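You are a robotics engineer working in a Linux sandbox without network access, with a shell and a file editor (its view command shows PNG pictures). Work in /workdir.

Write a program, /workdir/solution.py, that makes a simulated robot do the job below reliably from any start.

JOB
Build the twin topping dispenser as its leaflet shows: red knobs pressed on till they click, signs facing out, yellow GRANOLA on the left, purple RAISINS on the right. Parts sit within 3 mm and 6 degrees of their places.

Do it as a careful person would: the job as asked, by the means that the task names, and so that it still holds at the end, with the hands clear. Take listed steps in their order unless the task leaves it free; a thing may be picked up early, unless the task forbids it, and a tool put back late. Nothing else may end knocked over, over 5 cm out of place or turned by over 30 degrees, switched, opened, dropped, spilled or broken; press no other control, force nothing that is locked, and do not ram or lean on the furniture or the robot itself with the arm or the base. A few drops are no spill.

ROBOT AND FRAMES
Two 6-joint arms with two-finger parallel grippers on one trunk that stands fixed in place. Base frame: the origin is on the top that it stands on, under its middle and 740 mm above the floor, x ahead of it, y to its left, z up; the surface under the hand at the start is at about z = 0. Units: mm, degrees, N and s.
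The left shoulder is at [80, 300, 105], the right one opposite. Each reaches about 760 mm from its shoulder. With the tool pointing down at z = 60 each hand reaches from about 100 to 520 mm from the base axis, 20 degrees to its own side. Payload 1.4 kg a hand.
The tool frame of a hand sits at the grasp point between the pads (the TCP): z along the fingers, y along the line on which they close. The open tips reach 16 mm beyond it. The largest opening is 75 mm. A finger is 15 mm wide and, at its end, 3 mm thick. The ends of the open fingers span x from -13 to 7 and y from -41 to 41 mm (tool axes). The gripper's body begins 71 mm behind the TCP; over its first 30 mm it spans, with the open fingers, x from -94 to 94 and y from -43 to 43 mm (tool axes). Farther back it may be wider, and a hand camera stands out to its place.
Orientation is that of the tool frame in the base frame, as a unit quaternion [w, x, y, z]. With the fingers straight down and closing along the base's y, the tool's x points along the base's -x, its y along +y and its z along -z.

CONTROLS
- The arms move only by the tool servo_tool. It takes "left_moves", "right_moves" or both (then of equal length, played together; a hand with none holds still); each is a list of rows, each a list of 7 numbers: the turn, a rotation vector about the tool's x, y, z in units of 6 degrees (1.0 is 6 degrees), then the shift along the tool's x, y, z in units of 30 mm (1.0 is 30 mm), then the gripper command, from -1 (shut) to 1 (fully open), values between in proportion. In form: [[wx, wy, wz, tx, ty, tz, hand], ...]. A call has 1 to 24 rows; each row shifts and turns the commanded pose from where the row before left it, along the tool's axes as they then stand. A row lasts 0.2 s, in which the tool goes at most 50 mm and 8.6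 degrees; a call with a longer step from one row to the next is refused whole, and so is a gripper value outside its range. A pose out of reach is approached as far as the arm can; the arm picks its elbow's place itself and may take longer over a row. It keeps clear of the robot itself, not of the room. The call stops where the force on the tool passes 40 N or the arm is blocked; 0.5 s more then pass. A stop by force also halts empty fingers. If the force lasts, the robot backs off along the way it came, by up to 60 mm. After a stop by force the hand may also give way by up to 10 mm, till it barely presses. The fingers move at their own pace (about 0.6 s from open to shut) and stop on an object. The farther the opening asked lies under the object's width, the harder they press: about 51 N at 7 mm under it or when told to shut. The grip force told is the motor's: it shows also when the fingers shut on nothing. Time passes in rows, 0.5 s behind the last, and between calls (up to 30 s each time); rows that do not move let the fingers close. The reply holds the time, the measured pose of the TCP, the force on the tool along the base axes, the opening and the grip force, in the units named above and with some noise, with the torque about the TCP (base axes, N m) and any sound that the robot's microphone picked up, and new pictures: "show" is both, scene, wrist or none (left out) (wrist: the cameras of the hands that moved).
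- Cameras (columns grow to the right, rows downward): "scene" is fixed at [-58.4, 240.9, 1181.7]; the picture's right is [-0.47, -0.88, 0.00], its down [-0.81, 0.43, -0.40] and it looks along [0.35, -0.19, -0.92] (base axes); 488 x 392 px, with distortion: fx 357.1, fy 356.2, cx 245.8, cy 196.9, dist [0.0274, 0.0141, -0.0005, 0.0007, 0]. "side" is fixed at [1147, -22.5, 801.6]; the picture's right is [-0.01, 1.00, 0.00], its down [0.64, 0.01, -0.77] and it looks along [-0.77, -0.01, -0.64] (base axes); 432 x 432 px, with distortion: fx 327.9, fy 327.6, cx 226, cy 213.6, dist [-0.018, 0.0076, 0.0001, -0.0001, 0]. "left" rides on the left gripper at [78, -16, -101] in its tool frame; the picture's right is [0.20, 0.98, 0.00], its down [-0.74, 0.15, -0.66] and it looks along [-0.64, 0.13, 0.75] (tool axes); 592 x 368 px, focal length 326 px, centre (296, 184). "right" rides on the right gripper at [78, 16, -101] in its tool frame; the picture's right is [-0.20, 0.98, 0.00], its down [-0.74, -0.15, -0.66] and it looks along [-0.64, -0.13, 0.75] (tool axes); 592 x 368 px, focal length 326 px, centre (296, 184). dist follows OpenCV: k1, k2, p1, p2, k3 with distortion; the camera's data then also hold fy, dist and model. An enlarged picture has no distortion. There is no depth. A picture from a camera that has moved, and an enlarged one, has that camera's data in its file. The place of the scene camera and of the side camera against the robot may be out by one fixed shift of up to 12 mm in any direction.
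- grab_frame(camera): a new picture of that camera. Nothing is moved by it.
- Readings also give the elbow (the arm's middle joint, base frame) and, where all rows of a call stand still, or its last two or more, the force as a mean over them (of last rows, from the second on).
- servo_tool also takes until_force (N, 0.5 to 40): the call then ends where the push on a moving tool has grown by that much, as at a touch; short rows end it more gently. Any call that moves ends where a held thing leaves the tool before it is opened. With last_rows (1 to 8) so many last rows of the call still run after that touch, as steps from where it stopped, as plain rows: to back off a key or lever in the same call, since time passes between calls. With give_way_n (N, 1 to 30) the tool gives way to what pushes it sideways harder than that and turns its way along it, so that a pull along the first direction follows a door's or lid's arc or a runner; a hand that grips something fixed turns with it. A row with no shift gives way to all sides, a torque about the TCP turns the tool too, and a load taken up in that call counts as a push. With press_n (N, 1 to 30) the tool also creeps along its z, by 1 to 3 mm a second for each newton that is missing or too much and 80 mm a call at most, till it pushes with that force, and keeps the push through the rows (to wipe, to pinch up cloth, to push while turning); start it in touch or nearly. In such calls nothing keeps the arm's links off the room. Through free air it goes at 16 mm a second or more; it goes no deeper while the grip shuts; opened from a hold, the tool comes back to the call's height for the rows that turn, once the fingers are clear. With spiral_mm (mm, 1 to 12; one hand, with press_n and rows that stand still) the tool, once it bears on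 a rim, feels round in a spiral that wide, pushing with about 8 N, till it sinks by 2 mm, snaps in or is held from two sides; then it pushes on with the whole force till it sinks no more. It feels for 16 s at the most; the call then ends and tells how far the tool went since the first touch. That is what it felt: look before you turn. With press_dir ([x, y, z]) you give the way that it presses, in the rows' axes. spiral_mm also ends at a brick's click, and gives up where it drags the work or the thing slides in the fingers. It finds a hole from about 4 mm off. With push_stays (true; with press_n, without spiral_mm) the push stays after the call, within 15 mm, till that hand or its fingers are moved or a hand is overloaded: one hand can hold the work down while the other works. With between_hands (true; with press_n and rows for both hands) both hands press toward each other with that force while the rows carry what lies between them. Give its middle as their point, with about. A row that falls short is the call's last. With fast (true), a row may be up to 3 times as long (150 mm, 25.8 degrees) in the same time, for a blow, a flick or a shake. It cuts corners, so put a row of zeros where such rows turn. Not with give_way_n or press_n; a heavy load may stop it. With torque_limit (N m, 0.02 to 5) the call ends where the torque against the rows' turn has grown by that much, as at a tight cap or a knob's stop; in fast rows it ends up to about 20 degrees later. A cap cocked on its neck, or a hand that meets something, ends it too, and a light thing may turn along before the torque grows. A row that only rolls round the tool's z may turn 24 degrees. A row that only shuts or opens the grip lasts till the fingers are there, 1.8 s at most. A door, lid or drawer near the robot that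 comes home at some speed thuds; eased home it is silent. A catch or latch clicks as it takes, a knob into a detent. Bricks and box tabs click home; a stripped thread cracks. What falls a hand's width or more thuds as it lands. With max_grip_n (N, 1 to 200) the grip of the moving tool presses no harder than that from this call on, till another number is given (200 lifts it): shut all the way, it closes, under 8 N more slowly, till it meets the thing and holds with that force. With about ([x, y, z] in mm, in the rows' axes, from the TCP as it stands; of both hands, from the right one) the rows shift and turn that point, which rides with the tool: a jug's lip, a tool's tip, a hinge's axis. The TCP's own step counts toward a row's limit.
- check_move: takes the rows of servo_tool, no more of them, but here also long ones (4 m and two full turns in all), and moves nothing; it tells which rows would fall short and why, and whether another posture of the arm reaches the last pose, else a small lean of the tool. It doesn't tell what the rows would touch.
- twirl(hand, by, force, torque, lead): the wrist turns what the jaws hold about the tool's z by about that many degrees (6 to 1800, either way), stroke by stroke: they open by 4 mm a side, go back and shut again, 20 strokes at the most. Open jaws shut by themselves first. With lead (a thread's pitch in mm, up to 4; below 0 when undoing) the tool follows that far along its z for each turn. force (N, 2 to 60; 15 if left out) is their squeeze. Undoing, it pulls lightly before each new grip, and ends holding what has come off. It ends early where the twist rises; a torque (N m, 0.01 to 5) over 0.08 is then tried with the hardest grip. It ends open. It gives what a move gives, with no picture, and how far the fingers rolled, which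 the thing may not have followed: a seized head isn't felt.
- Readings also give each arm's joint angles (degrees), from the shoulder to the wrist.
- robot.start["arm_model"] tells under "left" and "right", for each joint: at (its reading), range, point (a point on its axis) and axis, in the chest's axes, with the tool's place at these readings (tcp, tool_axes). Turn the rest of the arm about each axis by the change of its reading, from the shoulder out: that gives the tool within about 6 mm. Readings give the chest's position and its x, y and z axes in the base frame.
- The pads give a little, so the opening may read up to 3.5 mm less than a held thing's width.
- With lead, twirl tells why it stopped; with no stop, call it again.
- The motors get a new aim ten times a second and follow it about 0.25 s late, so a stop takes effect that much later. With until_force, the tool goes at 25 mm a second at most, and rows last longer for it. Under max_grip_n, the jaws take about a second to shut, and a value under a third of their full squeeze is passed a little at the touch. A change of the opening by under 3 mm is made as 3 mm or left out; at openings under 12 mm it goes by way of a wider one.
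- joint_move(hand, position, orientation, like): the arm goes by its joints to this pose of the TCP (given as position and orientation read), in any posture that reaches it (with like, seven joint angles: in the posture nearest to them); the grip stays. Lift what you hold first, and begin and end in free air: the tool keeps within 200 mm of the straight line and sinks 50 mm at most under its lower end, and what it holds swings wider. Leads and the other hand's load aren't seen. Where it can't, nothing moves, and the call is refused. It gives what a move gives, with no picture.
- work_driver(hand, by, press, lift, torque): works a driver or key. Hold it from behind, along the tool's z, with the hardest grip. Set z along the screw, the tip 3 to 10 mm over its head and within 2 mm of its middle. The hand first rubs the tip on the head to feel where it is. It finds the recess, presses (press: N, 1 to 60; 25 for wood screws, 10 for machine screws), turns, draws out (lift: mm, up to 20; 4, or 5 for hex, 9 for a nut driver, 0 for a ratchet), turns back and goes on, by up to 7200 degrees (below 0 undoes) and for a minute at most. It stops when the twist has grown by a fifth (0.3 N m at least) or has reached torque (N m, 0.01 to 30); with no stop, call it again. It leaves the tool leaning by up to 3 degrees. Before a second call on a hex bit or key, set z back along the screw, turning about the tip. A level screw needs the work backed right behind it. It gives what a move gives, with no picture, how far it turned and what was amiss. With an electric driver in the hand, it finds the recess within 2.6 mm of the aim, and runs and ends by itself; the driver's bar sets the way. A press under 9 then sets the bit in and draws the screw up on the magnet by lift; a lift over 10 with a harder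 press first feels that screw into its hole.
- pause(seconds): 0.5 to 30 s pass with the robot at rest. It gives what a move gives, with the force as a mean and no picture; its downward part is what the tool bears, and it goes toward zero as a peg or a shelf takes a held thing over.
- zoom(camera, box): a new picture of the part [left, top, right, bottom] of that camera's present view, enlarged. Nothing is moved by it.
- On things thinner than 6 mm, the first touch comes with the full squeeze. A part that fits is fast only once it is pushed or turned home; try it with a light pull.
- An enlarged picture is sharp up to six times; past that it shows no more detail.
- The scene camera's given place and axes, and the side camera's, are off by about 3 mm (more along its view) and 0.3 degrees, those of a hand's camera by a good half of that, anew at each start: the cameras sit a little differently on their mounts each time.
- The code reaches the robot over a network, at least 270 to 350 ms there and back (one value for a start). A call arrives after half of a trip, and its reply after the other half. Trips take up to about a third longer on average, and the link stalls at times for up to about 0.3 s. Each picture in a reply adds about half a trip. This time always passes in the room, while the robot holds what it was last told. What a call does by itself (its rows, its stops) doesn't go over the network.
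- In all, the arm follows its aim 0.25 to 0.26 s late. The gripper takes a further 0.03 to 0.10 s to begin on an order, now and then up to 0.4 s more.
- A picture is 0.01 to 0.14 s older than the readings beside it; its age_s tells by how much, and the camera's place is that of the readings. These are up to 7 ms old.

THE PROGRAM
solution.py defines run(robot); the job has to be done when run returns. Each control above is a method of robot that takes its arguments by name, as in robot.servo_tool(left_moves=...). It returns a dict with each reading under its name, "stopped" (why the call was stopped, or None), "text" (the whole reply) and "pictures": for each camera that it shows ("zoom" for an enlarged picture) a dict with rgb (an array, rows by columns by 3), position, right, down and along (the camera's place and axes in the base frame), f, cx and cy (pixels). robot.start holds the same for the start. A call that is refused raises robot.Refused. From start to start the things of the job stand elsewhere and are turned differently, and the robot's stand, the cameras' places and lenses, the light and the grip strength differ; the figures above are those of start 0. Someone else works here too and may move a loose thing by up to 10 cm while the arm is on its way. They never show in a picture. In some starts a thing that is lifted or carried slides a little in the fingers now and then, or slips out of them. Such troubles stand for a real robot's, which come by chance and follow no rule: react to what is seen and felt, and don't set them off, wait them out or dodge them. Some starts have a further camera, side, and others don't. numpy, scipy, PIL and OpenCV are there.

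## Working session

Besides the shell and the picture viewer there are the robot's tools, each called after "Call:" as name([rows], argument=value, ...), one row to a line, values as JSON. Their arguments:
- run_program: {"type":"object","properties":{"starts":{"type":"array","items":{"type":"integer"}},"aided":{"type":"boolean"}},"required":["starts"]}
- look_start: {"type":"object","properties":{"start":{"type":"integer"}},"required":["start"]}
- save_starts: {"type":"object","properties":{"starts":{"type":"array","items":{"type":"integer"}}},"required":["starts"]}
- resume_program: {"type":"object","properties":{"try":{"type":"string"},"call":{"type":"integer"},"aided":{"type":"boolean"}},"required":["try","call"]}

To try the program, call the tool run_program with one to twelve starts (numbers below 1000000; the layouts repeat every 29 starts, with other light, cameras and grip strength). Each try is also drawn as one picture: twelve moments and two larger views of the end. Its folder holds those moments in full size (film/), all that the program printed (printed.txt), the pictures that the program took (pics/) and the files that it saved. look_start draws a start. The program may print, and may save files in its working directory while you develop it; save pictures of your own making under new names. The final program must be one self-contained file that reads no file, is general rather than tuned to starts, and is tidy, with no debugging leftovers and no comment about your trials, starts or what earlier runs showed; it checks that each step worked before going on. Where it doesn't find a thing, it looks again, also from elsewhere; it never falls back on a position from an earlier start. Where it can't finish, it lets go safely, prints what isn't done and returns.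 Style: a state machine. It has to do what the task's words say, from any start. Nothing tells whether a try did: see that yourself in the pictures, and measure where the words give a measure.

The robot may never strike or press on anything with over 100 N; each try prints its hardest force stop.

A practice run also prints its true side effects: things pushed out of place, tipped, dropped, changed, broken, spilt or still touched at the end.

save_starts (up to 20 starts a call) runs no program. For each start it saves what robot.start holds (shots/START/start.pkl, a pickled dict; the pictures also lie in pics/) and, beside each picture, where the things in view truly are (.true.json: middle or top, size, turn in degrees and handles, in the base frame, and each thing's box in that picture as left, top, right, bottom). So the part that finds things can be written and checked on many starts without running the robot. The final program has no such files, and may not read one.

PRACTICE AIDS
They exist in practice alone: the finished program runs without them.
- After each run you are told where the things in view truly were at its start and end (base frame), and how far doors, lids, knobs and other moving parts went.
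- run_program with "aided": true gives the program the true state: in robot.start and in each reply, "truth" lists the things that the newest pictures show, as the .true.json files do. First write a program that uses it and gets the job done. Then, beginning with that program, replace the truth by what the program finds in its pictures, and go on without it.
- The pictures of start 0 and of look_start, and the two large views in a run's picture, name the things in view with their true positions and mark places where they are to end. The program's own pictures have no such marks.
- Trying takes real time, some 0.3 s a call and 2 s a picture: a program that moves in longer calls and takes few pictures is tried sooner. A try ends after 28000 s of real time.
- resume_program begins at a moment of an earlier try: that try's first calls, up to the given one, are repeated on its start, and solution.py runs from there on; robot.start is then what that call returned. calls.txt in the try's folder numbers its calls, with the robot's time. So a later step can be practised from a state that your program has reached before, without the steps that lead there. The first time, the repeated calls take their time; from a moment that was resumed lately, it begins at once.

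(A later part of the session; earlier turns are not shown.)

```bash
cd /workdir && cat src/f_rig.py src/e_arm.py
```

```text
# ---------------------------------------------------------------- talking to the robot

TRAVEL, CREEP = 38.0, 9.0
TRIM_LIMIT = np.array([2, 2.5, 2.5, 6, 5, 5])


class Setback(Exception):
    """A step didn't work out; the text says why."""


def resample(corners, count):
    """Points at even steps of the index along a chain of corners."""
    corners = np.asarray(corners, float)
    return np.column_stack([np.interp(count, np.arange(len(corners)), column) for column in corners.T])


def paced(arm, corners, pace):
    """Joint readings, one for each row, that follow the corners at up to pace mm a row and ease in and out."""
    index = np.linspace(0, len(corners) - 1, 24 * len(corners) - 23)
    q = resample(corners, index)
    T = arm.reading_at(q)
    way = np.linalg.norm(np.diff(T[:, :3, 3], axis=0), axis=1)
    angle = np.degrees(np.linalg.norm(np.diff(T[:, :3, :3], axis=0), axis=(1, 2))) / np.sqrt(2)
    effort = np.max([way, 5.0 * angle, 4.0 * np.abs(np.diff(q, axis=0)).max(1)], axis=0) / pace
    effort = np.cumsum(np.r_[0, effort + 1e-6])
    for count in itertools.count(1):
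        steps = np.minimum(np.minimum(np.arange(count) + 1, count - np.arange(count)) / 2.5, 1)
        if steps.sum() >= effort[-1]:
            return resample(corners, np.interp(np.cumsum(steps) / steps.sum() * effort[-1], effort, index))


def shadowed(eye, points, balls):
    """Which points have one of the balls between them and the eye."""
    rays = points - eye
    ahead = np.clip((balls[:, :3] - eye) @ rays.T / (rays ** 2).sum(1), 0, 1)
    return (np.linalg.norm(eye + ahead[..., None] * rays - balls[:, None, :3], axis=2) < balls[:, 3:]).any(0)


def split_long_steps(starts, poses):
    """Each arm's poses, with more put in where a step is longer than a row may be, and the index of each."""
    index, filled = [], {arm: [] for arm in poses}
    for k in range(len(next(iter(poses.values())))):
        steps = {arm: (p[k - 1] if k else starts[arm], p[k]) for arm, p in poses.items()}
        count = int(max(np.max(np.divide(apart(*step), (48, 8.3))) for step in steps.values())) + 1
        index += [k] * count
        for arm, step in steps.items():
            filled[arm] += [blend(*step, (n + 1) / count) for n in range(count)]
    return filled, index


def rows_through(arm, poses, opening):
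    steps = [twist(inv(a) @ b) for a, b in itertools.pairwise([arm.aim, *poses])]
    return [[*(s[:3] / 6).tolist(), *(s[3:] / 30).tolist(), 2 * float(opening) / WIDEST - 1] for s in steps]


class Rig:
    """Both arms and all cameras."""

    def __init__(self, robot):
        self.robot, self.belief = robot, Belief()
        finger = finger_shape()
        self.arms = {name: Arm(name, self.belief, robot.start, finger) for name in SIDE}
        self.cameras = {name: arm.camera for name, arm in self.arms.items()}
        self.lenses = {name: (p["f"], np.array([p["cx"], p["cy"]]), np.array(p["rgb"].shape[1::-1]))
                       for name, p in robot.start["pictures"].items()}
        self.snaps = 0
        self.fixed = [name for name in self.lenses if name not in SIDE]
        for name in self.fixed:
            self.cameras[name] = Node(camera_pose(robot.start["pictures"][name]))
            self.belief.doubt(self.cameras[name], (0.3, 0.3, 0.3, 8, 8, 9))

    def call(self, control, **arguments):
        try:
            reply = getattr(self.robot, control)(**arguments)
        except self.robot.Refused as refusal:
            raise Setback(f"{control} was refused: {refusal}")
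        self.snaps += bool(re.search(r"heard.*(snap|click)", reply["text"]))
        for name, arm in self.arms.items():
            if name + "_position" in reply:
                arm.read(reply)
        return reply

    def play(self, paths, pushing=False):
        """Send each arm through its joint readings, one a row. Under a push the command lies far from the hand, so it
        is kept when a row falls a little short."""
        count = max(len(path) for path in paths.values())
        paths = {arm: np.asarray(path)[np.minimum(np.arange(count), len(path) - 1)] for arm, path in paths.items()}
        poses, index = split_long_steps({arm: arm.aim for arm in paths}, {arm: arm.commands(q) for arm, q in paths.items()})
        for first in range(0, len(index), 24):
            part = slice(first, first + 24)
            moves = {arm.name + "_moves": rows_through(arm, poses[arm][part], arm.opening) for arm in paths}
            reply = self.call("servo_tool", **moves)
            short = "out of reach" in reply["text"]
            for arm, q in paths.items():
                arm.adrift |= short
                arm.aim, arm.goal = poses[arm][part][-1], q[index[part][-1]]
                arm.trail = [*arm.trail, *q[index[part]]][-60:]
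            if reply["stopped"] or short and not pushing:
                for arm in paths:
                    arm.rest()
                    arm.jolted = arm.adrift = True
                raise Setback(f"the move stopped: {reply['stopped'] or 'out of reach'}")

    def allows(self, arm, postures, opening):
        """Whether the robot would let the arm go through these postures without meeting its own body."""
        way = resample([arm.goal, lifted(arm.goal, VIA_POSTURES[0], 1), lifted(postures[0], VIA_POSTURES[0], 1), postures[0]],
                       np.linspace(0, 3, 25 - len(postures))[1:])
        rows = rows_through(arm, arm.reading_at(np.vstack([way, postures])), opening)
        text = self.call("check_move", **{arm.name + "_moves": rows})["text"]
        short = re.search(r"fall short: row ([\d, ]+).*body", text)
        return not short or max(map(int, short[1].split(","))) <= len(way)

    def move(self, routes, pace=TRAVEL, slack=15.0):
        """Take each arm from where it is through the corners of its route, to within slack mm."""
        self.play({arm: paced(arm, [arm.goal, *route], pace) for arm, route in routes.items()})
        for arm in routes:
            if arm.lag() > slack + 20 * arm.adrift:
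                arm.jolted = arm.adrift = True
                raise Setback(f"the {arm.name} arm is held back")
            if pace == TRAVEL:
                arm.catch_up()

    def line(self, arm, T, pace=CREEP):
        """Take the hand straight to a pose."""
        start = arm.frames(arm.goal)[6]
        way, angle = apart(start, T)
        q = arm.solve(np.array([blend(start, T, s) for s in np.linspace(0, 1, int(way / 10 + angle / 3) + 2)[1:]]))
        if leeway(q).min() < -1:
            raise Setback(f"the {arm.name} arm doesn't reach")
        self.move({arm: q}, pace)

    def settle(self, arm, within, tries=3):
        """Trim the command till the hand is within so many mm of its goal."""
        for _ in range(tries):
            if arm.stray() < within:
                break
            arm.trim = np.clip(arm.trim + 0.55 * (arm.goal - arm.q), -TRIM_LIMIT, TRIM_LIMIT)
            self.play({arm: [arm.goal]})

    def bear(self, push, force, sways=()):
        """Bring a push to a force and sway it, and tell whether the robot lets the command go that far."""
        arm, goals = push.arm, push.goals(force, [np.zeros(3), *sways])
        path = np.vstack([paced(arm, [arm.goal, goals[0]], CREEP), goals[1:]])
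        rows = rows_through(arm, arm.trimmed(path[-24:]), arm.opening)
        if "fall short: row" in self.call("check_move", **{arm.name + "_moves": rows})["text"]:
            return False
        self.play({arm: path}, pushing=True)
        return True

    def relax(self, push):
        """Take a push back, unless the robot has done that itself at a stop."""
        arm = push.arm
        if not arm.jolted:
            with contextlib.suppress(Setback):
                self.play({arm: paced(arm, [arm.goal, push.rest], 2 * CREEP)}, pushing=True)
        arm.trail, arm.jolted = push.trail, False

    def grip(self, arm, opening):
        arm.opening = float(np.clip(opening, 0, WIDEST))
        self.play({arm: [arm.goal]})

    def blockers(self, camera):
        """Balls of the robot that stand in a camera's way; its own fingers are modelled as shapes."""
        return np.vstack([FURNITURE] + [arm.balls(arm.q, arm.gap) for arm in self.arms.values() if arm.name != camera])

    def pixels(self, camera, points):
        f, centre, _ = self.lenses[camera]
        c = apply(inv(self.cameras[camera].pose), points)
        return centre + f * c[..., :2] / np.maximum(c[..., 2:], 1.0)

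    def sees(self, camera, points):
        """The share of the points that lie in a camera's picture and clear of the robot."""
        pixels, eye = self.pixels(camera, points), self.cameras[camera].pose[:3, 3]
        inside = np.all((pixels > 0) & (pixels < self.lenses[camera][2]), axis=1)
        return float((inside & ~shadowed(eye, points, self.blockers(camera))).mean())

    def picture(self, camera, box=None):
        if box is None:
            picture = self.call("grab_frame", camera=camera)["pictures"][camera]
        else:
            picture = self.call("zoom", camera=camera, box=[int(b) for b in box])["pictures"]["zoom"]
        if camera in self.arms:
            self.arms[camera].read_picture(picture)
        return picture

    def view(self, camera, points=None):
        """A view of all that a hand's camera sees, or one enlarged on the points; None if they are out of sight."""
        box = None
        if points is not None:
            size = self.lenses[camera][2]
            pixels = np.clip(self.pixels(camera, points), 0, size)
            if np.ptp(pixels, axis=0).min() < 6:
                return None
            span = size * np.clip(((np.ptp(pixels, axis=0) + 8) / size).max(), 1 / 6, 0.98)
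            corner = np.clip((pixels.min(0) + pixels.max(0) - span) / 2, 0, size - span)
            box = (*corner, *(corner + span))
        return View(self.picture(camera, box), self.cameras[camera], self.blockers(camera))

    def panorama(self, camera, points, detail):
        """One view, with detail pixels to the mm, pieced together from enlargements that cover the points."""
        f, centre, size = self.lenses[camera]
        scale = max(detail * self.cameras[camera].pose[2, 3] / f, 1.1)
        pixels = self.pixels(camera, points)
        pixels = pixels[np.all((pixels > 0) & (pixels < size), axis=1)]
        low, high, span = pixels.min(0), pixels.max(0), size / scale
        counts = np.ceil((high - low) / (0.94 * span)).astype(int)
        rgb = np.zeros((*(scale * (high - low)).astype(int)[::-1], 3), np.uint8)
        filled = np.zeros(rgb.shape[:2], bool)
        for tile in sorted(itertools.product(*map(range, counts)), key=lambda tile: norm(tile - (counts - 1) / 2)):
            middle = low + (np.array(tile) + 0.5) * (high - low) / counts
            if np.all(np.abs(pixels - middle) < span / 2, axis=1).any():
                corner = np.clip(middle - span / 2, 0, size - span)
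                part = self.picture(camera, (*corner, *(corner + span)))
                k = scale * f / part["f"]
                offset = scale * (centre - low) - 0.5 - k * (np.array([part["cx"], part["cy"]]) - 0.5)
                piece = cv2.warpAffine(part["rgb"], np.c_[k * np.eye(2), offset], rgb.shape[1::-1], None, cv2.INTER_LINEAR)
                own = cv2.erode(np.uint8(piece.any(2)), np.ones((5, 5))) > 0
                both = own & filled
                gain = np.median((rgb[both] + 1.0) / (piece[both] + 1.0), axis=0) if both.sum() > 200 else 1.0
                rgb[own], filled = np.clip(piece[own] * gain, 0, 255), filled | own
        rgb[~filled] = np.median(rgb[filled][::9], axis=0)
        cx, cy = scale * (centre - low)
        return View({"rgb": rgb, "f": scale * f, "cx": cx, "cy": cy}, self.cameras[camera], self.blockers(camera))

# ---------------------------------------------------------------- the arms

LOW = np.array([-148.0, -88.0, 22.0, -89.0, -84.0, -119.0])
HIGH = np.array([148.0, 118.0, 175.0, 89.0, 84.0, 119.0])
LINKS = np.array([[0, 0, 0], [20, 0, 0], [0, 0, 264], [245, 0, 60], [74, 0, 0], [0, 0, 0]], float)
JOINT_AXES = (2, 1, 1, 1, 2, 0)
TOOL = shift(166.3, 0, -44) @ turn(Y, 90)
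WIDEST, NARROWEST = 75.0, 14.0
BASE_DOUBT = (0.5, 0.6, 0.1, 10, 6, 2.5)
JOINT_DOUBT = (0.8, 0.6, 0.6, 2.8, 2.3, 3.5)
MOUNT_DOUBT = (0.2, 0.2, 0.2, 1.2, 1.2, 1.2)
FRICTION = np.array([0.13, 0.24, 0.3, 0.3, 0.18, 0.16])
STIFFNESS = 1000 * np.array([80, 80, 80, 10, 10, 10])
WOBBLE = np.array([0.25, 0.25, 0.25, 1.0, 1.0, 1.0])


def link_steps(q):
    """Each link's pose in the link before it, for joint angles of any leading shape."""
    a = np.radians(np.asarray(q, float) - (0, 0, 90, 0, 0, 0))
    step = np.zeros(a.shape + (4, 4))
    step[..., :3, 3], step[..., 3, 3] = LINKS, 1
    for k, axis in enumerate(JOINT_AXES):
        i, j = (axis + 1) % 3, (axis + 2) % 3
        step[..., k, axis, axis] = 1
        step[..., k, i, i] = step[..., k, j, j] = np.cos(a[..., k])
        step[..., k, j, i], step[..., k, i, j] = np.sin(a[..., k]), -np.sin(a[..., k])
    return step


def frames(base, q, tool=TOOL):
    """Poses of the six links and the tool."""
    chain = list(itertools.accumulate(np.moveaxis(link_steps(q), -3, 0), np.matmul, initial=base))[1:]
    return np.stack(chain + [chain[-1] @ tool], -3)


def inverse(T):
    """Joint angles for tool poses seen from the shoulder; NaN where the arm is too short."""
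    x, y, z = T[..., :3, 0], T[..., :3, 1], T[..., :3, 2]
    wrist = T[..., :3, 3] - TOOL[0, 3] * z + TOOL[2, 3] * x
    heading = np.arctan2(wrist[..., 1], wrist[..., 0])
    c, s = np.cos(heading), np.sin(heading)
    swing = np.arcsin(np.clip(c * z[..., 1] - s * z[..., 0], -1, 1))
    pitch = np.arctan2(-z[..., 2], c * z[..., 0] + s * z[..., 1])
    pitch = np.where(pitch < -np.pi / 2, pitch + 2 * np.pi, pitch)
    up = np.stack([np.sin(pitch) * c, np.sin(pitch) * s, np.cos(pitch)], -1)
    roll = np.arctan2((y * up).sum(-1), -(x * up).sum(-1))
    u = np.hypot(wrist[..., 0], wrist[..., 1]) - LINKS[1, 0] - LINKS[4, 0] * np.cos(pitch)
    v = wrist[..., 2] + LINKS[4, 0] * np.sin(pitch)
    upper, fore, span = LINKS[2, 2], norm(LINKS[3]), np.hypot(u, v)
    cosine = (upper ** 2 + span ** 2 - fore ** 2) / (2 * upper * span)
    lean = np.arctan2(u, v) - np.arccos(np.where(np.abs(cosine) <= 1, cosine, np.nan))
    slope = np.arctan2(upper * np.cos(lean) - v, u - upper * np.sin(lean)) + np.arctan2(LINKS[3, 2], LINKS[3, 0])
    return np.degrees(np.stack([heading, lean, slope - lean + np.pi / 2, pitch - slope, swing, roll], -1))


def leeway(q):
    """Degrees to the nearest joint limit or to a wrist over the first axis; negative if out of reach."""
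    lean, slope, pitch = np.moveaxis(np.radians(np.cumsum(q[..., 1:4], -1) - (0, 90, 90)), -1, 0)
    out = LINKS[1, 0] + LINKS[2, 2] * np.sin(lean) + LINKS[3, 0] * np.cos(slope) + LINKS[3, 2] * np.sin(slope) \
        + LINKS[4, 0] * np.cos(pitch)
    return np.nan_to_num(np.minimum(np.minimum(q - LOW, HIGH - q).min(-1), (out - 68) / 5), nan=-99.0)


def row_of_balls(first, last, radius, count):
    return np.c_[np.linspace(first, last, count), np.full(count, radius)]


def finger_balls():
    """Balls (x, y, z, r) that fill the finger on the side of +y when the gripper is shut."""
    rows = ((14, -8, 2, 3), (9, -14, 2.5, 3), (3, -22, 3.3, 3), (-4, -30, 4.2, 3), (-12, -37, 5.3, 3),
            (-22, -45, 6.6, 3), (-34, -57, 8.3, 4), (-48, -76, 10, 4), (-63, -97, 12, 5))
    return np.vstack([row_of_balls((x + r, r, z), (7 - r, r, z), r, count) for z, x, r, count in rows])


def body_balls(camera):
    rails = [row_of_balls((-85, y, -75), (-4, y, -75), 17, 4) for y in (-29, 0, 29)]
    head = camera + (5, 0, -7)
    return np.vstack(rails + [row_of_balls((-44, 0, -105), (-44, 0, -165), 35, 3), [(-82, 0, -98, 20), (*head, 21)],
                              row_of_balls((-8, 5, -117), head - (22, 0, 0), 9, 5)])


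FINGER_BALLS = finger_balls()
LINK_BALLS = {1: row_of_balls((0, 0, 0), (0, 0, 264), (50, 44, 40, 39, 40, 45, 50), 7),
              2: row_of_balls((35, 0, 55), (245, 0, 60), (48, 43, 39, 39, 43, 46), 6),
              3: np.vstack([row_of_balls((74, 0, 35), (74, 0, 72), 44, 2), [(30, 0, 45, 48)]])}
LINK_COUNT = sum(len(balls) for balls in LINK_BALLS.values())
MAST = np.vstack([[(0, 0, 10, 58)], row_of_balls((0, 0, 60), (-119, 4, 658), 36, 14), [(-119, 4, 700, 55)]])
PLATES = np.vstack([row_of_balls((60, y - 80, -18), (60, y + 80, -18), 48, 5) for y in (300, -300)])
COLUMNS = np.vstack([row_of_balls((60, y, 40), (60, y, 90), 52, 2) for y in (300, -300)])
FURNITURE = np.vstack([MAST, PLATES, COLUMNS])
KEEP_OUT = np.vstack([MAST, PLATES + (0, 0, 0, 4), COLUMNS + (0, 0, 0, 14)])


class Arm:
    """One arm: what it reads, what it was last told, and where its hand truly is."""

    def __init__(self, name, belief, start, finger):
        self.name, self.belief = name, belief
        self.shoulder = shift(60, 300 * SIDE[name], 105)
        self.base = parent = Node(self.shoulder)
        belief.doubt(self.base, BASE_DOUBT)
        self.links, self.joints = [], []
        for axis, spread in zip(JOINT_AXES, JOINT_DOUBT):
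            self.links.append(Node(np.eye(4), parent))
            parent = Node(np.eye(4), self.links[-1], basis=np.eye(6)[:, [axis]])
            self.joints.append(parent)
            belief.doubt(parent, [spread])
        self.hand = Node(TOOL, parent)
        belief.doubt(self.hand, WOBBLE)
        reading = quaternion_pose(start[name + "_position"], start[name + "_orientation"])
        camera = camera_pose(start["pictures"][name])
        self.picture_bias = camera[:3, 3] - apply(reading, (78, -16 * SIDE[name], -101))
        self.mount = inv(reading) @ moved(camera, -self.picture_bias)
        self.camera = Node(self.mount, self.hand)
        belief.doubt(self.camera, MOUNT_DOUBT)
        self.fingers = [Node(mirror(1, side), self.hand, finger) for side in (1, -1)]
        self.body = body_balls(self.mount[:3, 3])
        self.q, self.load, self.opening, self.trail = np.zeros(6), None, WIDEST, []
        self.jolted = self.adrift = False
        self.read(start)
        self.rest()

    def rest(self):
        """Take it that the robot's command for this arm is where the arm is."""
        self.aim, self.goal, self.trim, self.heading = self.reading, self.q, np.zeros(6), np.zeros(6)

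    def catch_up(self):
        """The robot's own command may come away from the aim, most of all at a stop. In free air the reading tells how."""
        due, (spin, slide) = self.reading_at(self.goal + self.trim), (1, 1) if self.adrift else (0.2, 0.35)
        error = twist(inv(due) @ self.reading)
        self.aim, self.adrift = self.aim @ untwist(error * np.repeat((spin, slide), 3)), False

    def commands(self, path):
        """Poses that lead the hand through joint readings: friction makes each joint trail in the way it last went."""
        leads, self.trim = [], self.trim * np.exp(-norm(path[-1] - self.goal) / 150)
        for step in np.diff([self.q, *path], axis=0):
            self.heading = np.clip(self.heading + step / (0.25 * FRICTION), -1, 1)
            leads.append(FRICTION * self.heading)
        return self.trimmed(path + leads)

    def trimmed(self, q):
        """The poses to ask for, so that the soft joints come to these readings under the load."""
        if self.load is not None:
            middles = (self.frames(q)[:, 6] @ self.load.local @ shift(self.load.shape.middle))[:, :3, 3]
            q = q + self.load.kind.weight * self.bend(q, middles)[..., 2]
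        return self.reading_at(np.clip(q + self.trim, LOW - 0.5, HIGH + 0.5))

    def read(self, reply):
        self.gap, self.force = reply[self.name + "_finger_gap"], np.array(reply[self.name + "_wrist_force"])
        self.stand_at(quaternion_pose(reply[self.name + "_position"], reply[self.name + "_orientation"]))
        for finger, side in zip(self.fingers, (1, -1)):
            finger.local = shift(0, side * self.gap / 2, 0) @ mirror(1, side)

    def read_picture(self, picture):
        self.stand_at(moved(camera_pose(picture), -self.picture_bias) @ inv(self.mount))

    def stand_at(self, reading):
        """Take a new reading of the tool; what the joints' offsets don't explain fades with the way gone."""
        q = inverse(inv(self.shoulder) @ reading)
        q = self.q if np.isnan(q).any() else q
        keep = np.exp(-0.005 - norm(q - self.q) / 40)
        self.q, self.reading = q, reading
        self.hand.local = blend(TOOL, self.hand.local, keep)
        self.belief.doubt(self.hand, WOBBLE * np.sqrt(1 - keep ** 2), keep)
        for link, step in zip(self.links, link_steps(q)):
            link.local = step

    def lag(self):
        """How many mm the hand still lacks to its goal."""
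        return apart(self.reading_at(self.goal), self.reading)[0]

    def stray(self):
        """How far the load, or else the fingers, are from where the goal has them."""
        points = FINGER_BALLS[:15, :3] if self.load is None else apply(self.load.local, self.load.shape.skin)
        return float(np.linalg.norm(apply(self.reading_at(self.goal), points) - apply(self.reading, points), axis=1).mean())

    def offsets(self):
        return np.array([rotvec(joint.local)[axis] for joint, axis in zip(self.joints, JOINT_AXES)])

    def solve(self, T):
        """The joint readings at which the hand truly has these poses."""
        return inverse(inv(self.base.pose) @ T @ inv(self.hand.local) @ TOOL) - self.offsets()

    def frames(self, q):
        return frames(self.base.pose, q + self.offsets(), self.hand.local)

    def reading_at(self, q):
        return frames(self.shoulder, q)[..., 6, :, :]

    def bend(self, q, point):
        """By how many degrees each joint's command has to lead for each newton that is pushed through a point."""
        F = self.frames(q)
        axes = np.stack([F[..., k, :3, axis] for k, axis in enumerate(JOINT_AXES)], -2)
        return np.degrees(cross(axes, point[..., None, :] - F[..., :6, :3, 3])) / STIFFNESS[:, None]

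    def hand_balls(self, gap):
        """Balls (x, y, z, r) of the hand in its own frame, for openings of any leading shape."""
        finger = FINGER_BALLS + np.multiply.outer(np.asarray(gap) / 2, (0, 1, 0, 0))[..., None, :]
        body = np.broadcast_to(self.body, finger.shape[:-2] + self.body.shape)
        return np.concatenate([finger, finger * (1, -1, 1, 1), body], -2)

    def balls(self, q, gap):
        """Balls of the hand and then of the links, in the base frame."""
        F = self.frames(q)
        parts = [(6, self.hand_balls(gap)), *LINK_BALLS.items()]
        return np.concatenate([carry(F[..., k, :, :], balls) for k, balls in parts], -2)


class Push:
    """An arm that bears on a point. Each soft joint is led by just what the force takes, so the hand keeps its attitude."""

    def __init__(self, arm, point):
        self.arm, self.point, self.rest, self.start, self.bend = arm, point, arm.goal, arm.q, arm.bend(arm.goal, point)
        self.lead, self.trail = np.nan_to_num(inverse(inv(arm.shoulder) @ arm.aim) - arm.goal), arm.trail

    def goals(self, force, sways):
        """The joint readings to aim at, making up for what the arm and the work have yielded, with the line of the
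        force shifted by each of the sways."""
        lost = np.linalg.lstsq(self.bend, self.arm.q - self.start, rcond=None)[0]
        lost *= min(0.6 * norm(force) / (norm(lost) + 1e-9), 1)
        leads = [self.arm.bend(self.rest, self.point + sway) @ (force + lost) for sway in sways]
        return np.clip(self.rest + leads, LOW + 1 - self.lead, HIGH - 1 - self.lead)


def carry(T, balls):
    centres = balls[..., :3] @ np.swapaxes(T[..., :3, :3], -1, -2) + T[..., None, :3, 3]
    return np.concatenate([centres, np.broadcast_to(balls[..., 3:], centres.shape[:-1] + (1,))], -1)
```

```bash
cd /workdir && cat src/g_kinds.py src/i_sight.py
```

```text
# ---------------------------------------------------------------- how each kind of part is held and put in

PAD = np.array([-2.0, 0.0, 8.0])


def pinch(point, axis, width, cost=0.0, depth=PAD[2]):
    """Holds (tool pose in the part, width, cost) that close along an axis on a point, from all around that axis."""
    axis = unit(axis)
    first = unit(cross(axis, X if abs(axis[2]) > 0.9 else Z))
    frame = axes_pose(point, first, axis, cross(first, axis))
    return [(frame @ flip @ lean @ shift(-PAD[0], 0, -depth), width, cost) for flip in turns(Z, 2) for lean in turns(Y, 40)]


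def pushes(point, lowest, cost):
    """Holds in which the fingertips, a little apart, stand before a point to push it along y."""
    finger = FINGER_BALLS + (0, NARROWEST / 2, 0, 0)
    holds = []
    for lean, side, roll in itertools.product(range(0, 61, 15), range(-60, 61, 20), turns(Z, 8)):
        tool = turn(X, 180 + lean) @ turn(Y, side) @ roll
        x, y, z, r = carry(tool, np.vstack([finger, finger * (1, -1, 1, 1)])).T
        rise = lowest - (z - r).min()
        first = np.argmax(np.where(z + rise - r < 2 * point[2] - lowest, y + r, -np.inf))
        holds.append((moved(tool, (point[0] - x[first], point[1] - 1 - y[first] - r[first], rise)), 0.0, cost))
    return holds


def shallow(point, axis, width, face, cost):
    """Holds that close along an axis on a flat thing and reach almost through to its far face, at point."""
    holds = []
    for tool, _, _ in pinch(point, axis, width):
        tips = carry(tool, FINGER_BALLS * (1, 0, 1, 1))
        first = tips[np.argmin(tips[:, :3] @ face - tips[:, 3])]
        holds += [(moved(tool, point + first[3] * face - first[:3]), width, cost)] * int(tool[:3, 2] @ face < -0.75)
    return holds


def downward(heights, drops=(0,)):
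    """Ways straight down, one for each height at which the part may be let go."""
    return [[(0, 0, h) for h in (*heights, drop)] for drop in drops]


SIGNS, BASES = ("granola", "raisins"), ("housing", "hopper")
HALF_TURN = turn(Z, 180)
LOOKALIKES = {"stand": [HALF_TURN], "pan": [HALF_TURN], "housing": [turn(Z, 90)], "wheel": [HALF_TURN],
              "hopper": list(turns(Z, 4)[1:])}
UPSIDE_DOWN = {"housing": [hinged((0, 0, 20), axis, 180) for axis in (X, unit(X + Y))]}

PLAY = {"pan": (2.2, 7, 4), "chute": (1.5, 1.5, 5), "housing": (2, 2, 4), "wheel": (1.8, 1.4, 4), "knob": (1.3, 4, 1.3),
        "hopper": (2, 2, 4), "granola": (1.3, 2, 4), "raisins": (1.3, 2, 4), "cover": (2.4, 2.4, 4)}
THRUST = np.array([0, 1, -0.55])
FALLS = {"pan": [(182.9, 0)], "chute": [(180, 0), (76.2, 0)], "housing": [(180, 0), (90, 0), (0, 90)], "wheel": [(-58, 0)],
         "knob": [(61, 0), (180, 0)], "hopper": [(180, 0), (-90, 0), (0, 90), (0, -90), (96, 0)],
         "granola": [(90, 0), (-90, 0)], "raisins": [(90, 0), (-90, 0)], "cover": [(151, 0), (180, 0)]}
SPINS = {"chute": Z, "knob": Z, "wheel": Y}
WEIGHTS = {"hopper": 1.3, "granola": 0.1, "raisins": 0.1}
CLARITY = {"hopper": 0.64, "leaflet": 0.8}
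LEANS = {"pan": hinged((0, 52, 0), X, -1.8), **dict.fromkeys(SIGNS, hinged((0, 2, 0), X, 4))}
MISFITS = {"pan": [shift(0, -4, 0), shift(0, -9, 0), shift(0, 3, 0) @ hinged((0, -52, 0), X, 4.4),
                   shift(3.5, 0, 0) @ hinged((-37, 0, 0), Y, -4.3), shift(-3.5, 0, 0) @ hinged((37, 0, 0), Y, 4.3)],
           "wheel": [shift(0, 0, 4), shift(0, 0, 9), turn(Y, 20), turn(Y, 40)],
           **dict.fromkeys(SIGNS, [shift(0, 0, 12), shift(0, 0, 25)])}


class Kind:
    """Each way lists offsets from the seat: those where the part is lined up, one just inside the base part,
    and the one where it is let go."""

    def __init__(self, name, shape, symmetry=None, holds=(), seat=None, base=None, ways=()):
        self.name, self.shape, self.seat, self.base = name, shape, seat, base
        self.symmetry = np.eye(4)[None] if symmetry is None else symmetry
        self.looks = [np.eye(4)] + LOOKALIKES.get(name, [])
        self.misfits = [np.eye(4)] + MISFITS.get(name, [shift(0, 0, 4), shift(0, 0, 9)])
        self.weight, self.lean, self.clarity = WEIGHTS.get(name, 0.5), LEANS.get(name, np.eye(4)), CLARITY.get(name, 1)
        self.ways = np.array(ways, float)
        rests = [turn(X, a) @ turn(Y, b) for a, b in [(0, 0), *FALLS.get(name, [])]]
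        self.rests = [moved(R, -Z * apply(R, shape.hull)[:, 2].min()) for R in rests]
        self.perches = self.rests[:2 if name == "knob" else 1]
        self.delivered = moved(self.rests[0], 4 * Z * (name in SIGNS))
        twins = {min(map(tuple, (self.symmetry @ hold[0] + 1e-4).round(1).reshape(-1, 16))): hold for hold in holds}
        self.holds = list(twins.values())
        self.play, self.spin = np.array(PLAY.get(name, (1, 1, 1))), SPINS.get(name, np.zeros(3))
        self.pushes = [] if name != "pan" else pushes((0, shape.lower[1], 14), 8, 0) \
            + [h for x in (-28, 28) for h in pushes((x, -54.4, 14), 8, 4)]
        self.lead = shape.skin[shape.skin[:, 2] < 26]

    def period(self, rest):
        """The turn on the table after which the thing looks the same again."""
        return 360 / np.isclose((rest @ self.symmetry @ inv(rest))[:, 2, 2], 1).sum()

    def twin(self, pose, like):
        """Of the poses that look the same as this one, the one nearest to like."""
        twins = pose @ self.symmetry
        best = twins[np.argmax((twins[:, :3, :3] * like[:3, :3]).sum((1, 2)))]
        return best @ turn(self.spin * rotvec(inv(best) @ like))


def make_kinds():
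    quarters = turns(Z, 4)[:, :3, :3]
    pan = pinch((0, -65.5, 16), X, 27.2, 0, 10) + pinch((0, 53.2, 13), Y, 2.4, 1, 10) \
        + [h for x in (-38.8, 38.8) for y in (0, -37) for h in pinch((x, y, 14), X, 2.4, 1 - y / 37, 10)] \
        + [h for x in (-24, 24) for h in pinch((x, -53.2, 13), Y, 2.4, 2, 10)]
    housing = pinch((0, 0, 28), X, 58) + pinch((0, 0, 22), Y, 58, 1) + pinch((27.5, 0, 33), X, 3, 4) \
        + [h for x in (-15, 15) for h in pinch((x, 27.5, 34), Y, 3, 6, 10)]
    wheel = pinch((0, 0, 17), X, 24.6) + pinch((9.25, 0, 16), Y, 44, 2, 10) + pinch((0, -41, 0), X, 10, 1.5)
    hopper = [h for R in quarters for y in (-27, 0, 27) for h in pinch(R @ (46.75, y, 94), R @ X, 2.5, abs(y) / 15)]
    sign = pinch((0, 0, 33), Y, 4, 0.5, 11) + pinch((0, 0, 32), X, 50, 0, 11) \
        + [h for side in (1, -1) for h in shallow(np.array([0, -1.4 * side, 29]), X, 50, side * Y, 3)]
    cover = [h for a in range(0, 90, 18) for h in pinch((0, 0, 23), turn(Z, a)[:3, 0], 23.4, 0, 9)]
    along_wall = [[(0, -11, 42), (0, -0.2, 29), (0, -0.2, 20.5), (0, 0.6, drop)] for drop in (14, 17, 20)]
    signs = [Kind(name, sign_shape(tint), None, sign, shift(0, -50.7, 195), "hopper", along_wall)
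             for name, tint in zip(SIGNS, ("yellow", "purple"))]
    under_shelf = [[(x, y, z), (0, short, z), (0, short, 10), (0, short, drop), (0, end, drop)]
                   for x, y in ((0, -87), (-120, -25), (120, -25)) for z in (18, 40)
                   for short, end, drop in ((-8, 1.5, 0.7), (-20, -17, 1.5))]
    kinds = [
        Kind("stand", stand_shape()), Kind("rack", rack_shape(), turns(Z, 2)), Kind("leaflet", leaflet_shape()),
        Kind("pan", pan_shape(), None, pan, shift(0, -18.7, 9.8), None, under_shelf),
        Kind("chute", chute_shape(), turns(Z, 24), pinch((0, 0, 33), X, 57) + pinch((0, 0, 17), X, 43.4, 2), shift(0, 0, 57.4), None,
             downward((62, 31, 23), (0, 8, 12, 16))),
        Kind("housing", housing_shape(), turns(Z, 2), housing, shift(0, 0, 95.4), None, downward((32, 16, 6), (0, 3))),
        Kind("wheel", wheel_shape(), turns(Y, 6), wheel, shift(0, 0, 127.6), "housing", downward((44, 19.5, 7), (0, 3))),
        Kind("knob", knob_shape(), turns(Z, 24), pinch((0, 0, 22), X, 40.8) + pinch((0, 0, 22), X, 40.8, 5, 12),
             shift(0, -38.5, 127.6) @ ALONG_Y, "wheel", [[(0, -y, 0) for y in (32, 18, 9, 4)]]),
        Kind("hopper", hopper_shape(), None, hopper, shift(0, 0, 127.6), "housing", downward((34, 11.5, 2))),
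        *signs,
        Kind("cover", cover_shape(), turns(Z, 4), cover, shift(0, 0, 226.6), "hopper", downward((24, 10, 3), (0, 2)))]
    return {kind.name: kind for kind in kinds}


STOCK = {"leaflet": 1, "stand": 1, "pan": 2, "wheel": 2, "knob": 2, "granola": 1, "raisins": 1, "rack": 1, "housing": 2,
         "cover": 2, "chute": 2, "hopper": 2}
STEPS = (("pan", "pan"), ("chute", "chute"), ("housing", "housing"), ("wheel", "wheel"), ("knob", "knob"),
         ("hopper", "hopper"), SIGNS, ("cover", "cover"))


class Thing(Node):
    """A thing that lies on the table, rides in a hand, or sits at a station of the stand."""

    def __init__(self, kind, pose):
        super().__init__(pose, shape=kind.shape)
        self.kind, self.station, self.relays, self.looks, self.votes = kind, None, 0, kind.looks, 0
        self.handled = self.fell = self.tumbled = self.unread = self.proven = self.stuck = False

    def lie_at(self, pose):
        self.ride_on(None, pose)
        self.tumbled, self.unread = pose[2, 2] < 0.9, self.kind.name in SIGNS
        self.looks, self.votes = self.kind.looks + UPSIDE_DOWN.get(self.kind.name, []) * self.fell, 0

    def ride_on(self, parent, pose):
        self.parent = parent
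        self.pose = pose

    @property
    def carried(self):
        return self.parent is not None and not isinstance(self.parent, Thing)

    @property
    def middle(self):
        return apply(self.pose, self.shape.middle)


# ---------------------------------------------------------------- finding things and keeping track of them

TABLE_LOW, TABLE_HIGH = np.array([-60.0, -840.0]), np.array([760.0, 840.0])
ON_TABLE = (0.05, 0.05, 2.5, 2.0, 2.0, 0.05)
SHIFTED = (0.05, 0.05, 7, 7, 7, 0.05)
IN_HAND = (1.2, 2.0, 1.2, 1.0, 0.5, 1.0)
SLID = (1.5, 14, 1.5, 4, 0.5, 5)
SEATED = (0.7, 0.7, 1.5, 1.0, 1.0, 1.0)
ASKEW = (4, 4, 4, 2, 2, 6)
PINNED = (0.05, 0.05, 0.05, 0.3, 0.3, 0.3)
FOUND, PRESENT, BEARING, PROOF = 0.72, 0.17, 0.23, 0.4
CONVINCING = {"stand": 0.26, "pan": 0.26, "rack": 0.3, "hopper": 0.2, "leaflet": 0.2}


class Lost(Setback):
    def __init__(self, thing):
        super().__init__(f"the {thing.kind.name} isn't where it was")
        self.thing = thing


def table_points(step):
    """Points of the table that an arm can reach."""
    points = np.mgrid[TABLE_LOW[0]:TABLE_HIGH[0]:step, TABLE_LOW[1]:TABLE_HIGH[1]:step, 0:1].reshape(3, -1).T
    return points[np.hypot(points[:, 0] - 60, np.abs(points[:, 1]) - 300) < 730]


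class Search:
    """Slides a shape's edges and colour over the table as one view shows it, block by block and level by level."""

    LEVEL, BLOCK, RIM = 15.0, 420.0, 270.0

    def __init__(self, view, cell):
        self.view, self.cell, self.layers, self.maps = view, cell, {}, {}
        self.low = TABLE_LOW - self.RIM
        self.grid = np.moveaxis(np.mgrid[tuple(slice(a, b, cell) for a, b in zip(self.low, TABLE_HIGH + 2 * self.RIM))], 0, -1)

    def layer(self, level, channel):
        """Edges of one direction, or one tint, as they would lie at the height of a level."""
        if level not in self.maps:
            pixels, depth = self.view.project(np.dstack([self.grid, np.full(self.grid.shape[:2], level * self.LEVEL)]))
            pixels = np.where(depth[..., None] > 20, pixels, -9).clip(-9, 9999).round().astype(np.int16)
            blocked = cv2.remap(self.view.sight, pixels, None, cv2.INTER_NEAREST) < depth
            self.maps[level] = np.where(blocked[..., None], np.int16(-9), pixels)
        if (level, channel) not in self.layers:
            if isinstance(channel, str):
                colours = cv2.remap(cv2.blur(self.view.rgb, (3, 3)), self.maps[level], None, cv2.INTER_NEAREST)
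                layer = 100 * self.view.likeness(colours, channel) * (self.maps[level][..., 0] >= 0)
            else:
                image = self.view.edge_maps(3 if self.cell < 4 else 5)[channel]
                layer = cv2.remap(image.view(np.uint8), self.maps[level], None, cv2.INTER_NEAREST).view(np.int8)
            self.layers[level, channel] = layer.astype(np.int8)
        return self.layers[level, channel]

    def tally(self, points, channels, count):
        """The mean over the points of their layers, for each shift of them within a block."""
        eye = self.view.camera.pose[:3, 3]
        levels = np.round(points[:, 2] / self.LEVEL).astype(int)
        slid = eye + (points - eye) * ((eye[2] - levels * self.LEVEL) / (eye[2] - points[:, 2]))[:, None]
        cells = np.round((slid[:, :2] - self.low) / self.cell).astype(int) - count // 2
        total = np.zeros((count, count), np.int16)
        for (i, j), level, channel in zip(cells.clip(0, np.array(self.grid.shape[:2]) - count).tolist(), levels.tolist(), channels):
            total += self.layer(level, channel)[i:i + count, j:j + count]
        return total / np.float32(100 * len(points))

    def candidates(self, kind, rests):
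        """Likely poses, the best first. The leaflet is taken to face the robot."""
        shape, view, found, large = kind.shape, self.view, [], kind.name == "leaflet"
        size = min(self.BLOCK, 0.4 * view.camera.pose[2, 3])
        count = int(size / self.cell) + 2
        middles = np.unique((table_points(40)[view.shows(table_points(40)), :2] - TABLE_LOW) // size, axis=0)
        for (x, y), rest in itertools.product(TABLE_LOW + (middles + 0.5) * size, rests):
            period = kind.period(rest)
            yaws = np.linspace(0, period, int(np.radians(period) * shape.radius / (2.0 * self.cell)) + 1, endpoint=False)
            best, best_yaw = np.full((count, count), -1, np.float32), np.zeros((count, count))
            for yaw in yaws if period > 20 else [0]:
                node = Node(flat(x, y, yaw) @ rest, shape=shape)
                if large and node.pose[0, 1] < 0.5:
                    continue
                index = facing_edges(view, node, shape.radius * view.f / (9 * norm(view.camera.pose[:3, 3] - (x, y, 0))))
                eye = apply(inv(node.pose), view.camera.pose[:3, 3])
                index = index[~shape.hides(eye, shape.points[index] + 0.3 * shape.out[index])]
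                if len(index) < 8:
                    continue
                points, _, normal, _ = edge_geometry(view, node, index[np.argsort(shape.rank[index])[:90]])
                inside, around = (self.tally(p, [shape.tint] * len(p), count)
                                  for p in (apply(node.pose, shape.inner[:40 if large else 14]), view.surroundings(node)))
                variety = min(0.4 + 4 * np.linalg.eigvalsh(normal.T @ normal / len(normal))[0], 1)
                score = variety * self.tally(points, direction_bins(normal).tolist(), count) + 0.35 * (inside - around)
                best_yaw[score > best] = yaw
                best = np.maximum(best, score)
            peaks = (best == ndimage.maximum_filter(best, int(shape.radius / self.cell / 2) + 3)) & (best > 0.15)
            found += [(best[i, j], flat(x + (i - count // 2) * self.cell, y + (j - count // 2) * self.cell, best_yaw[i, j]) @ rest)
                      for i, j in np.argwhere(peaks)]
        return sorted(found, key=lambda pair: -pair[0])


class Sight:
    """Fits the things on the bench to what the cameras show."""

    def __init__(self, bench):
        self.bench, self.rig, self.belief = bench, bench.rig, bench.rig.belief
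        self.views, self.overview, self.phantoms = [], None, []

    def hiders(self, but=None):
        return [t for t in self.bench.things if t is not but] + [f for arm in self.rig.arms.values() for f in arm.fingers]

    def middles(self):
        return np.array([t.middle for t in self.bench.things])

    def missing(self):
        return [name for name, count in STOCK.items() if len(self.bench.all(name)) < count]

    def trial(self, views, kind, pose, spread, about, but=None):
        """Fit a thing of that kind near a pose, with the cameras as they are."""
        belief, node = Belief(), Node(pose, shape=kind.shape)
        belief.doubt(node, spread, about=about)
        fit = Fit(belief, views, [node], self.hiders(but))
        fit.align(views[0], [node])
        return node, fit.refine()

    def find(self, view):
        """Add what the view shows of the missing things. Those that were there before may have fallen over."""
        searches = {}
        for name in self.missing():
            kind = self.bench.kinds[name]
            if name == "rack":
                signs = [t for t in self.bench.things if t.kind.name in SIGNS and t.parent is None]
                poses = [(0.5, sign.pose @ shift(0, y, -4)) for sign in signs for y in (-26, 26)]
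            else:
                cell = 6.0 if kind.shape.radius > 120 else 3.0
                fallen = kind.rests[1:] * any(t.kind is kind and t.handled for t in self.bench.lost)
                poses = searches.setdefault(cell, Search(view, cell)).candidates(kind, [kind.delivered, *fallen])
            rated = [self.rate(view, kind, *pair) for pair in [p for p in poses[:80] if self.plausible(view, kind, p[1])][:8]]
            for worth, pose in sorted(rated, key=lambda pair: -pair[0]):
                if worth * self.disfavour(pose) > FOUND * kind.clarity ** 0.5 and name in self.missing() and self.plausible(view, kind, pose):
                    self.add(kind, pose)

    def disfavour(self, pose):
        """Less is expected of a spot for each find there that came to nothing."""
        return 0.8 ** sum(norm(pose[:2, 3] - spot) < 30 for spot in self.phantoms)

    def convinces(self, thing):
        least = CONVINCING.get(thing.kind.name, 0.42) * self.disfavour(thing.pose)
        return self.rate(self.views[0], thing.kind, 0, thing.pose, thing)[0] > least

    def reconsider(self, view, thing):
        """A thing that fell may lie on another side than it seemed from afar."""
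        kind = thing.kind
        near = [pose for _, pose in Search(view, 3.0).candidates(kind, kind.rests) if norm(apply(pose, kind.shape.middle) - thing.middle) < 35]
        rated = [self.rate(view, kind, 0, pose, thing) for pose in (thing.pose, *near[:10])]
        thing.lie_at(max(rated, key=lambda pair: pair[0])[1])
        thing.fell = False
        self.unsettle(thing)

    def add(self, kind, pose):
        """Put a thing on the bench; a lost one of its kind comes back with all that rides on it."""
        lost = [t for t in self.bench.lost if t.kind is kind]
        thing = max(lost, key=lambda t: t.handled) if lost else Thing(kind, pose)
        if lost:
            self.bench.lost.remove(thing)
            thing.fell = thing.handled
            if kind.name == "stand":
                pose = min((pose @ look for look in kind.looks), key=lambda T: apart(T, thing.pose)[1])
            if kind.name in SIGNS and pose[2, 2] < 0.9:
                pose = min(pose, pose @ hinged(kind.shape.middle, Y, 180), key=lambda T: apart(T, thing.pose)[0])
        thing.lie_at(pose)
        thing.proven = False
        self.bench.things.append(thing)
        self.unsettle(thing)

    def forget(self, thing):
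        if thing in self.bench.things:
            self.bench.things.remove(thing)
            self.bench.lost.append(thing)
            self.phantoms += [thing.pose[:2, 3]] * (not thing.proven)
        thing.station = None

    def rate(self, view, kind, score, pose, but=None):
        """How well a thing of that kind can be made to fit near a pose, in edges and colour, and the pose that does."""
        rated, spread = [], max(3, kind.shape.radius / 25)
        for look in kind.looks:
            node, fit = self.trial([view], kind, pose @ look, (0.05, 0.05, 3, spread, spread, 0.05), shift(pose[:3, 3]), but)
            support = fit.support[node] * min(fit.seen[node] / max(20, 0.4 * kind.shape.radius), 1)
            tint = ramp(view.tint_of(node, self.hiders(but)), 0.1, 0.6 if kind.shape.tint in (*HUES, "paper") else 0.3)
            rated.append(((score + support) * (0.3 + 0.7 * tint), node.pose))
        return max(rated, key=lambda pair: pair[0])

    def plausible(self, view, kind, pose):
        """A part is within reach and has table around it, and nothing lies within another thing."""
        if kind.holds and np.hypot(pose[0, 3] - 60, abs(pose[1, 3]) - 300) > 700:
            return False
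        if kind.holds and view.share(view.surroundings(Node(pose, shape=kind.shape)), "grey", []) < 0.35:
            return False
        balls, middle = carry(pose, skin_balls(kind.shape)), apply(pose, kind.shape.middle)
        others = [t for t in self.bench.things if not {kind.name, t.kind.name} <= {"rack", *SIGNS} and t.parent not in self.bench.lost]
        inside = [np.all(np.abs(apply(inv(t.pose), middle) - t.shape.middle) < (t.shape.upper - t.shape.lower) / 2)
                  for t in others if t.kind.name not in ("stand", "pan")]
        return not any(inside) and thing_gaps(balls, others).min() > -0.5 and ball_gaps(balls, self.rig.blockers(None)).min() > -25

    def fit(self, views):
        fit = Fit(self.belief, views, self.bench.things, self.hiders())
        for view in views:
            fit.align(view, self.bench.things)
        return fit.refine((10, 5, 3))

    def audit(self, views, thing):
        """Add the views' evidence for each way round that a loose thing might be to what earlier ones gave,
        and turn it if another way leads."""
        looks = thing.looks
        if len(looks) == 1 or thing.station is not None or any(t.parent is thing for t in self.bench.things):
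            return
        spread = PINNED if thing.kind.holds else ON_TABLE
        trials = [self.trial(views, thing.kind, thing.pose @ look, spread, shift(thing.middle), thing) for look in looks]
        votes = thing.votes + np.array([fit.evidence(node) for node, fit in trials])
        best = votes.argmax() if votes.max() > votes[0] + 6 else 0
        thing.votes, thing.looks = np.roll(votes, -best), list(inv(looks[best]) @ np.roll(looks, -best, 0))
        if best:
            thing.pose, thing.tumbled = trials[best][0].pose, thing.tumbled or looks[best][2, 2] < 0
            self.unsettle(thing)

    def lettering(self, camera, sign):
        """Which face of a sign a camera has before it (-1 front, 1 back), and how many times streakier than its plain
        top its middle is. That is None if the face doesn't show well."""
        line = unit(apply(inv(sign.pose), self.rig.cameras[camera].pose[:3, 3]) - sign.shape.middle)
        face = np.sign(line[1])
        points = apply(sign.pose, np.array([(x, 2.2 * face, z) for z in range(14, 32) for x in np.arange(-18, 18, 0.25)]))
        view = self.rig.view(camera, apply(sign.pose, 1.5 * sign.shape.hull - 0.5 * sign.shape.middle))
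        if view is None or abs(line[1]) < 0.4 or len(unhidden(view, points[::6], self.hiders(sign))) < 0.9 * len(points[::6]):
            return face, None
        pixels = np.float32(view.project(points)[0]).reshape(18, -1, 2)
        rows = cv2.remap(view.levels(), pixels, None, cv2.INTER_LINEAR, borderMode=cv2.BORDER_REPLICATE).mean(2)
        streaks = (ndimage.gaussian_filter1d(rows, 1.5) - ndimage.gaussian_filter1d(rows, 7)).std(1)
        return face, np.sort(streaks[:8])[-3] / (np.median(streaks[11:]) + 0.5)

    def doubts(self, thing):
        """The frame in which a thing may have moved, by how much it usually has, and by how much at worst."""
        if thing.parent is None:
            return shift(thing.pose[:3, 3]), ON_TABLE, SHIFTED
        if thing.carried:
            return thing.parent.pose @ shift(PAD), IN_HAND, SLID
        return shift(thing.middle), SEATED, ASKEW

    def unsettle(self, thing):
        about, usual, _ = self.doubts(thing)
        self.belief.doubt(thing, usual, about=about)

    def follow_stand(self, fit):
        """A push may have slid the stand. Gives the fit, or a new one with the stand where it is found nearby."""
        for stand in self.bench.all("stand"):
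            if fit.seen[stand] > 60 and fit.support[stand] < 0.33:
                fit.undo()
                trials = [self.trial(fit.views[k:] + fit.views[:k], stand.kind, stand.pose, SHIFTED, shift(stand.pose[:3, 3]), stand)
                          for k in range(len(fit.views))]
                node, trial = max(trials, key=lambda pair: pair[1].support[pair[0]])
                if trial.support[node] > fit.support[stand] + 0.12:
                    stand.pose = node.pose
                    self.unsettle(stand)
                return self.fit(fit.views)
        return fit

    def study(self, views, suspect=None):
        """Fit all things to the views. Gives the fit and, if the suspect rather seems to have been shifted, the
        change that this takes."""
        fit, change = self.follow_stand(self.fit(views)), None
        if suspect is not None:
            about, _, worst = self.doubts(suspect)
            floor = -np.inf if suspect.station is None else self.bench.seat(suspect.kind, suspect.station)[2, 3] - 2
            best = 1.1 * fit.evidence(suspect) + 1.5
            for misfit in suspect.kind.misfits[:None if isinstance(suspect.parent, Thing) else 1]:
                node, trial = self.trial(views, suspect.kind, suspect.pose @ misfit, worst, about, suspect)
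                if trial.evidence(node) > best and node.pose[2, 3] > floor:
                    way, angle = apart(node.pose, suspect.pose)
                    best, change = trial.evidence(node), inv(suspect.pose) @ node.pose if way > 1.5 or angle > 2 else None
        return fit, change

    def look(self, thing, arm, afar=False):
        """Look at a thing with an arm's camera and, if wanted or needed, with the others that see it."""
        for each in self.bench.things:
            about, usual, _ = self.doubts(each)
            self.belief.doubt(each, np.multiply(usual, 0.2 if usual is IN_HAND else 0.04), 1.0, about)
        views = self.views = [self.rig.view(arm.name)]
        if not afar:
            fit, change = self.study(views, thing)
            if change is None and fit.evidence(thing) > 7:
                return self.conclude(fit, thing)
            fit.undo()
        points = apply(thing.pose, thing.shape.skin)
        frame = np.vstack([points, thing.middle + 48 * np.vstack([np.eye(3), -np.eye(3)])])
        shares = {c: self.rig.sees(c, points) for c in self.rig.cameras if c != arm.name}
        views += filter(None, [self.rig.view(c, frame) for c in sorted(shares, key=lambda c: -shares[c])[:2] if shares[c] > 0.3])
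        fit, change = self.study(views, thing)
        if change is not None:
            fit.undo()
            thing.local = thing.local @ change
            self.unsettle(thing)
            fit = self.fit(views)
        if thing.carried and len(views) > 1 and self.cross_check(views[1:], thing):
            fit = self.fit(views)
        return self.conclude(fit, thing)

    def cross_check(self, views, load):
        """One edge of a thin part is easily taken for the next, and its own hand's camera hardly tells how far off
        the work is. Shift the hand if the views from the side ask for that, and tell whether they did."""
        (here, tied), (there, free) = (self.trial(views, load.kind, load.pose, spread, shift(load.middle), load)
                                       for spread in (PINNED, np.multiply(PINNED, 10)))
        if free.evidence(there) < 1.15 * tied.evidence(here) + 3:
            return False
        hand = load.parent
        hand.pose = moved(hand.pose, apply(there.pose, load.shape.middle) - load.middle)
        self.belief.doubt(hand, WOBBLE, 1.0)
        self.unsettle(load)
        return True

    def conclude(self, fit, thing):
        """The thing and the stand have to be there. Other things that don't show where they should are to be proven anew."""
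        for each, least in ((thing, 15), *((stand, 60) for stand in self.bench.all("stand"))):
            if fit.seen[each] > least and fit.support[each] < PRESENT * each.kind.clarity:
                fit.undo()
                raise Lost(each)
        for each in fit.things:
            bears = each.station is not None and each.kind.name in BASES
            floor = BEARING if bears else PRESENT * (each.parent is None and each.kind.clarity == 1)
            each.proven &= each is thing or fit.seen[each] < 60 + 140 * bears or fit.support[each] >= floor
        self.accept(fit)
        self.audit(fit.views, thing)
        return fit

    def accept(self, fit):
        """Take a fit to close views for good. It proves the things that it shows clearly."""
        fit.accept()
        for thing in fit.things:
            thing.proven |= fit.seen[thing] > 25 and fit.support[thing] > PROOF * thing.kind.clarity and not thing.fell

    def chart(self):
        self.bench.chart.update(self.overview, self.bench.things)
```

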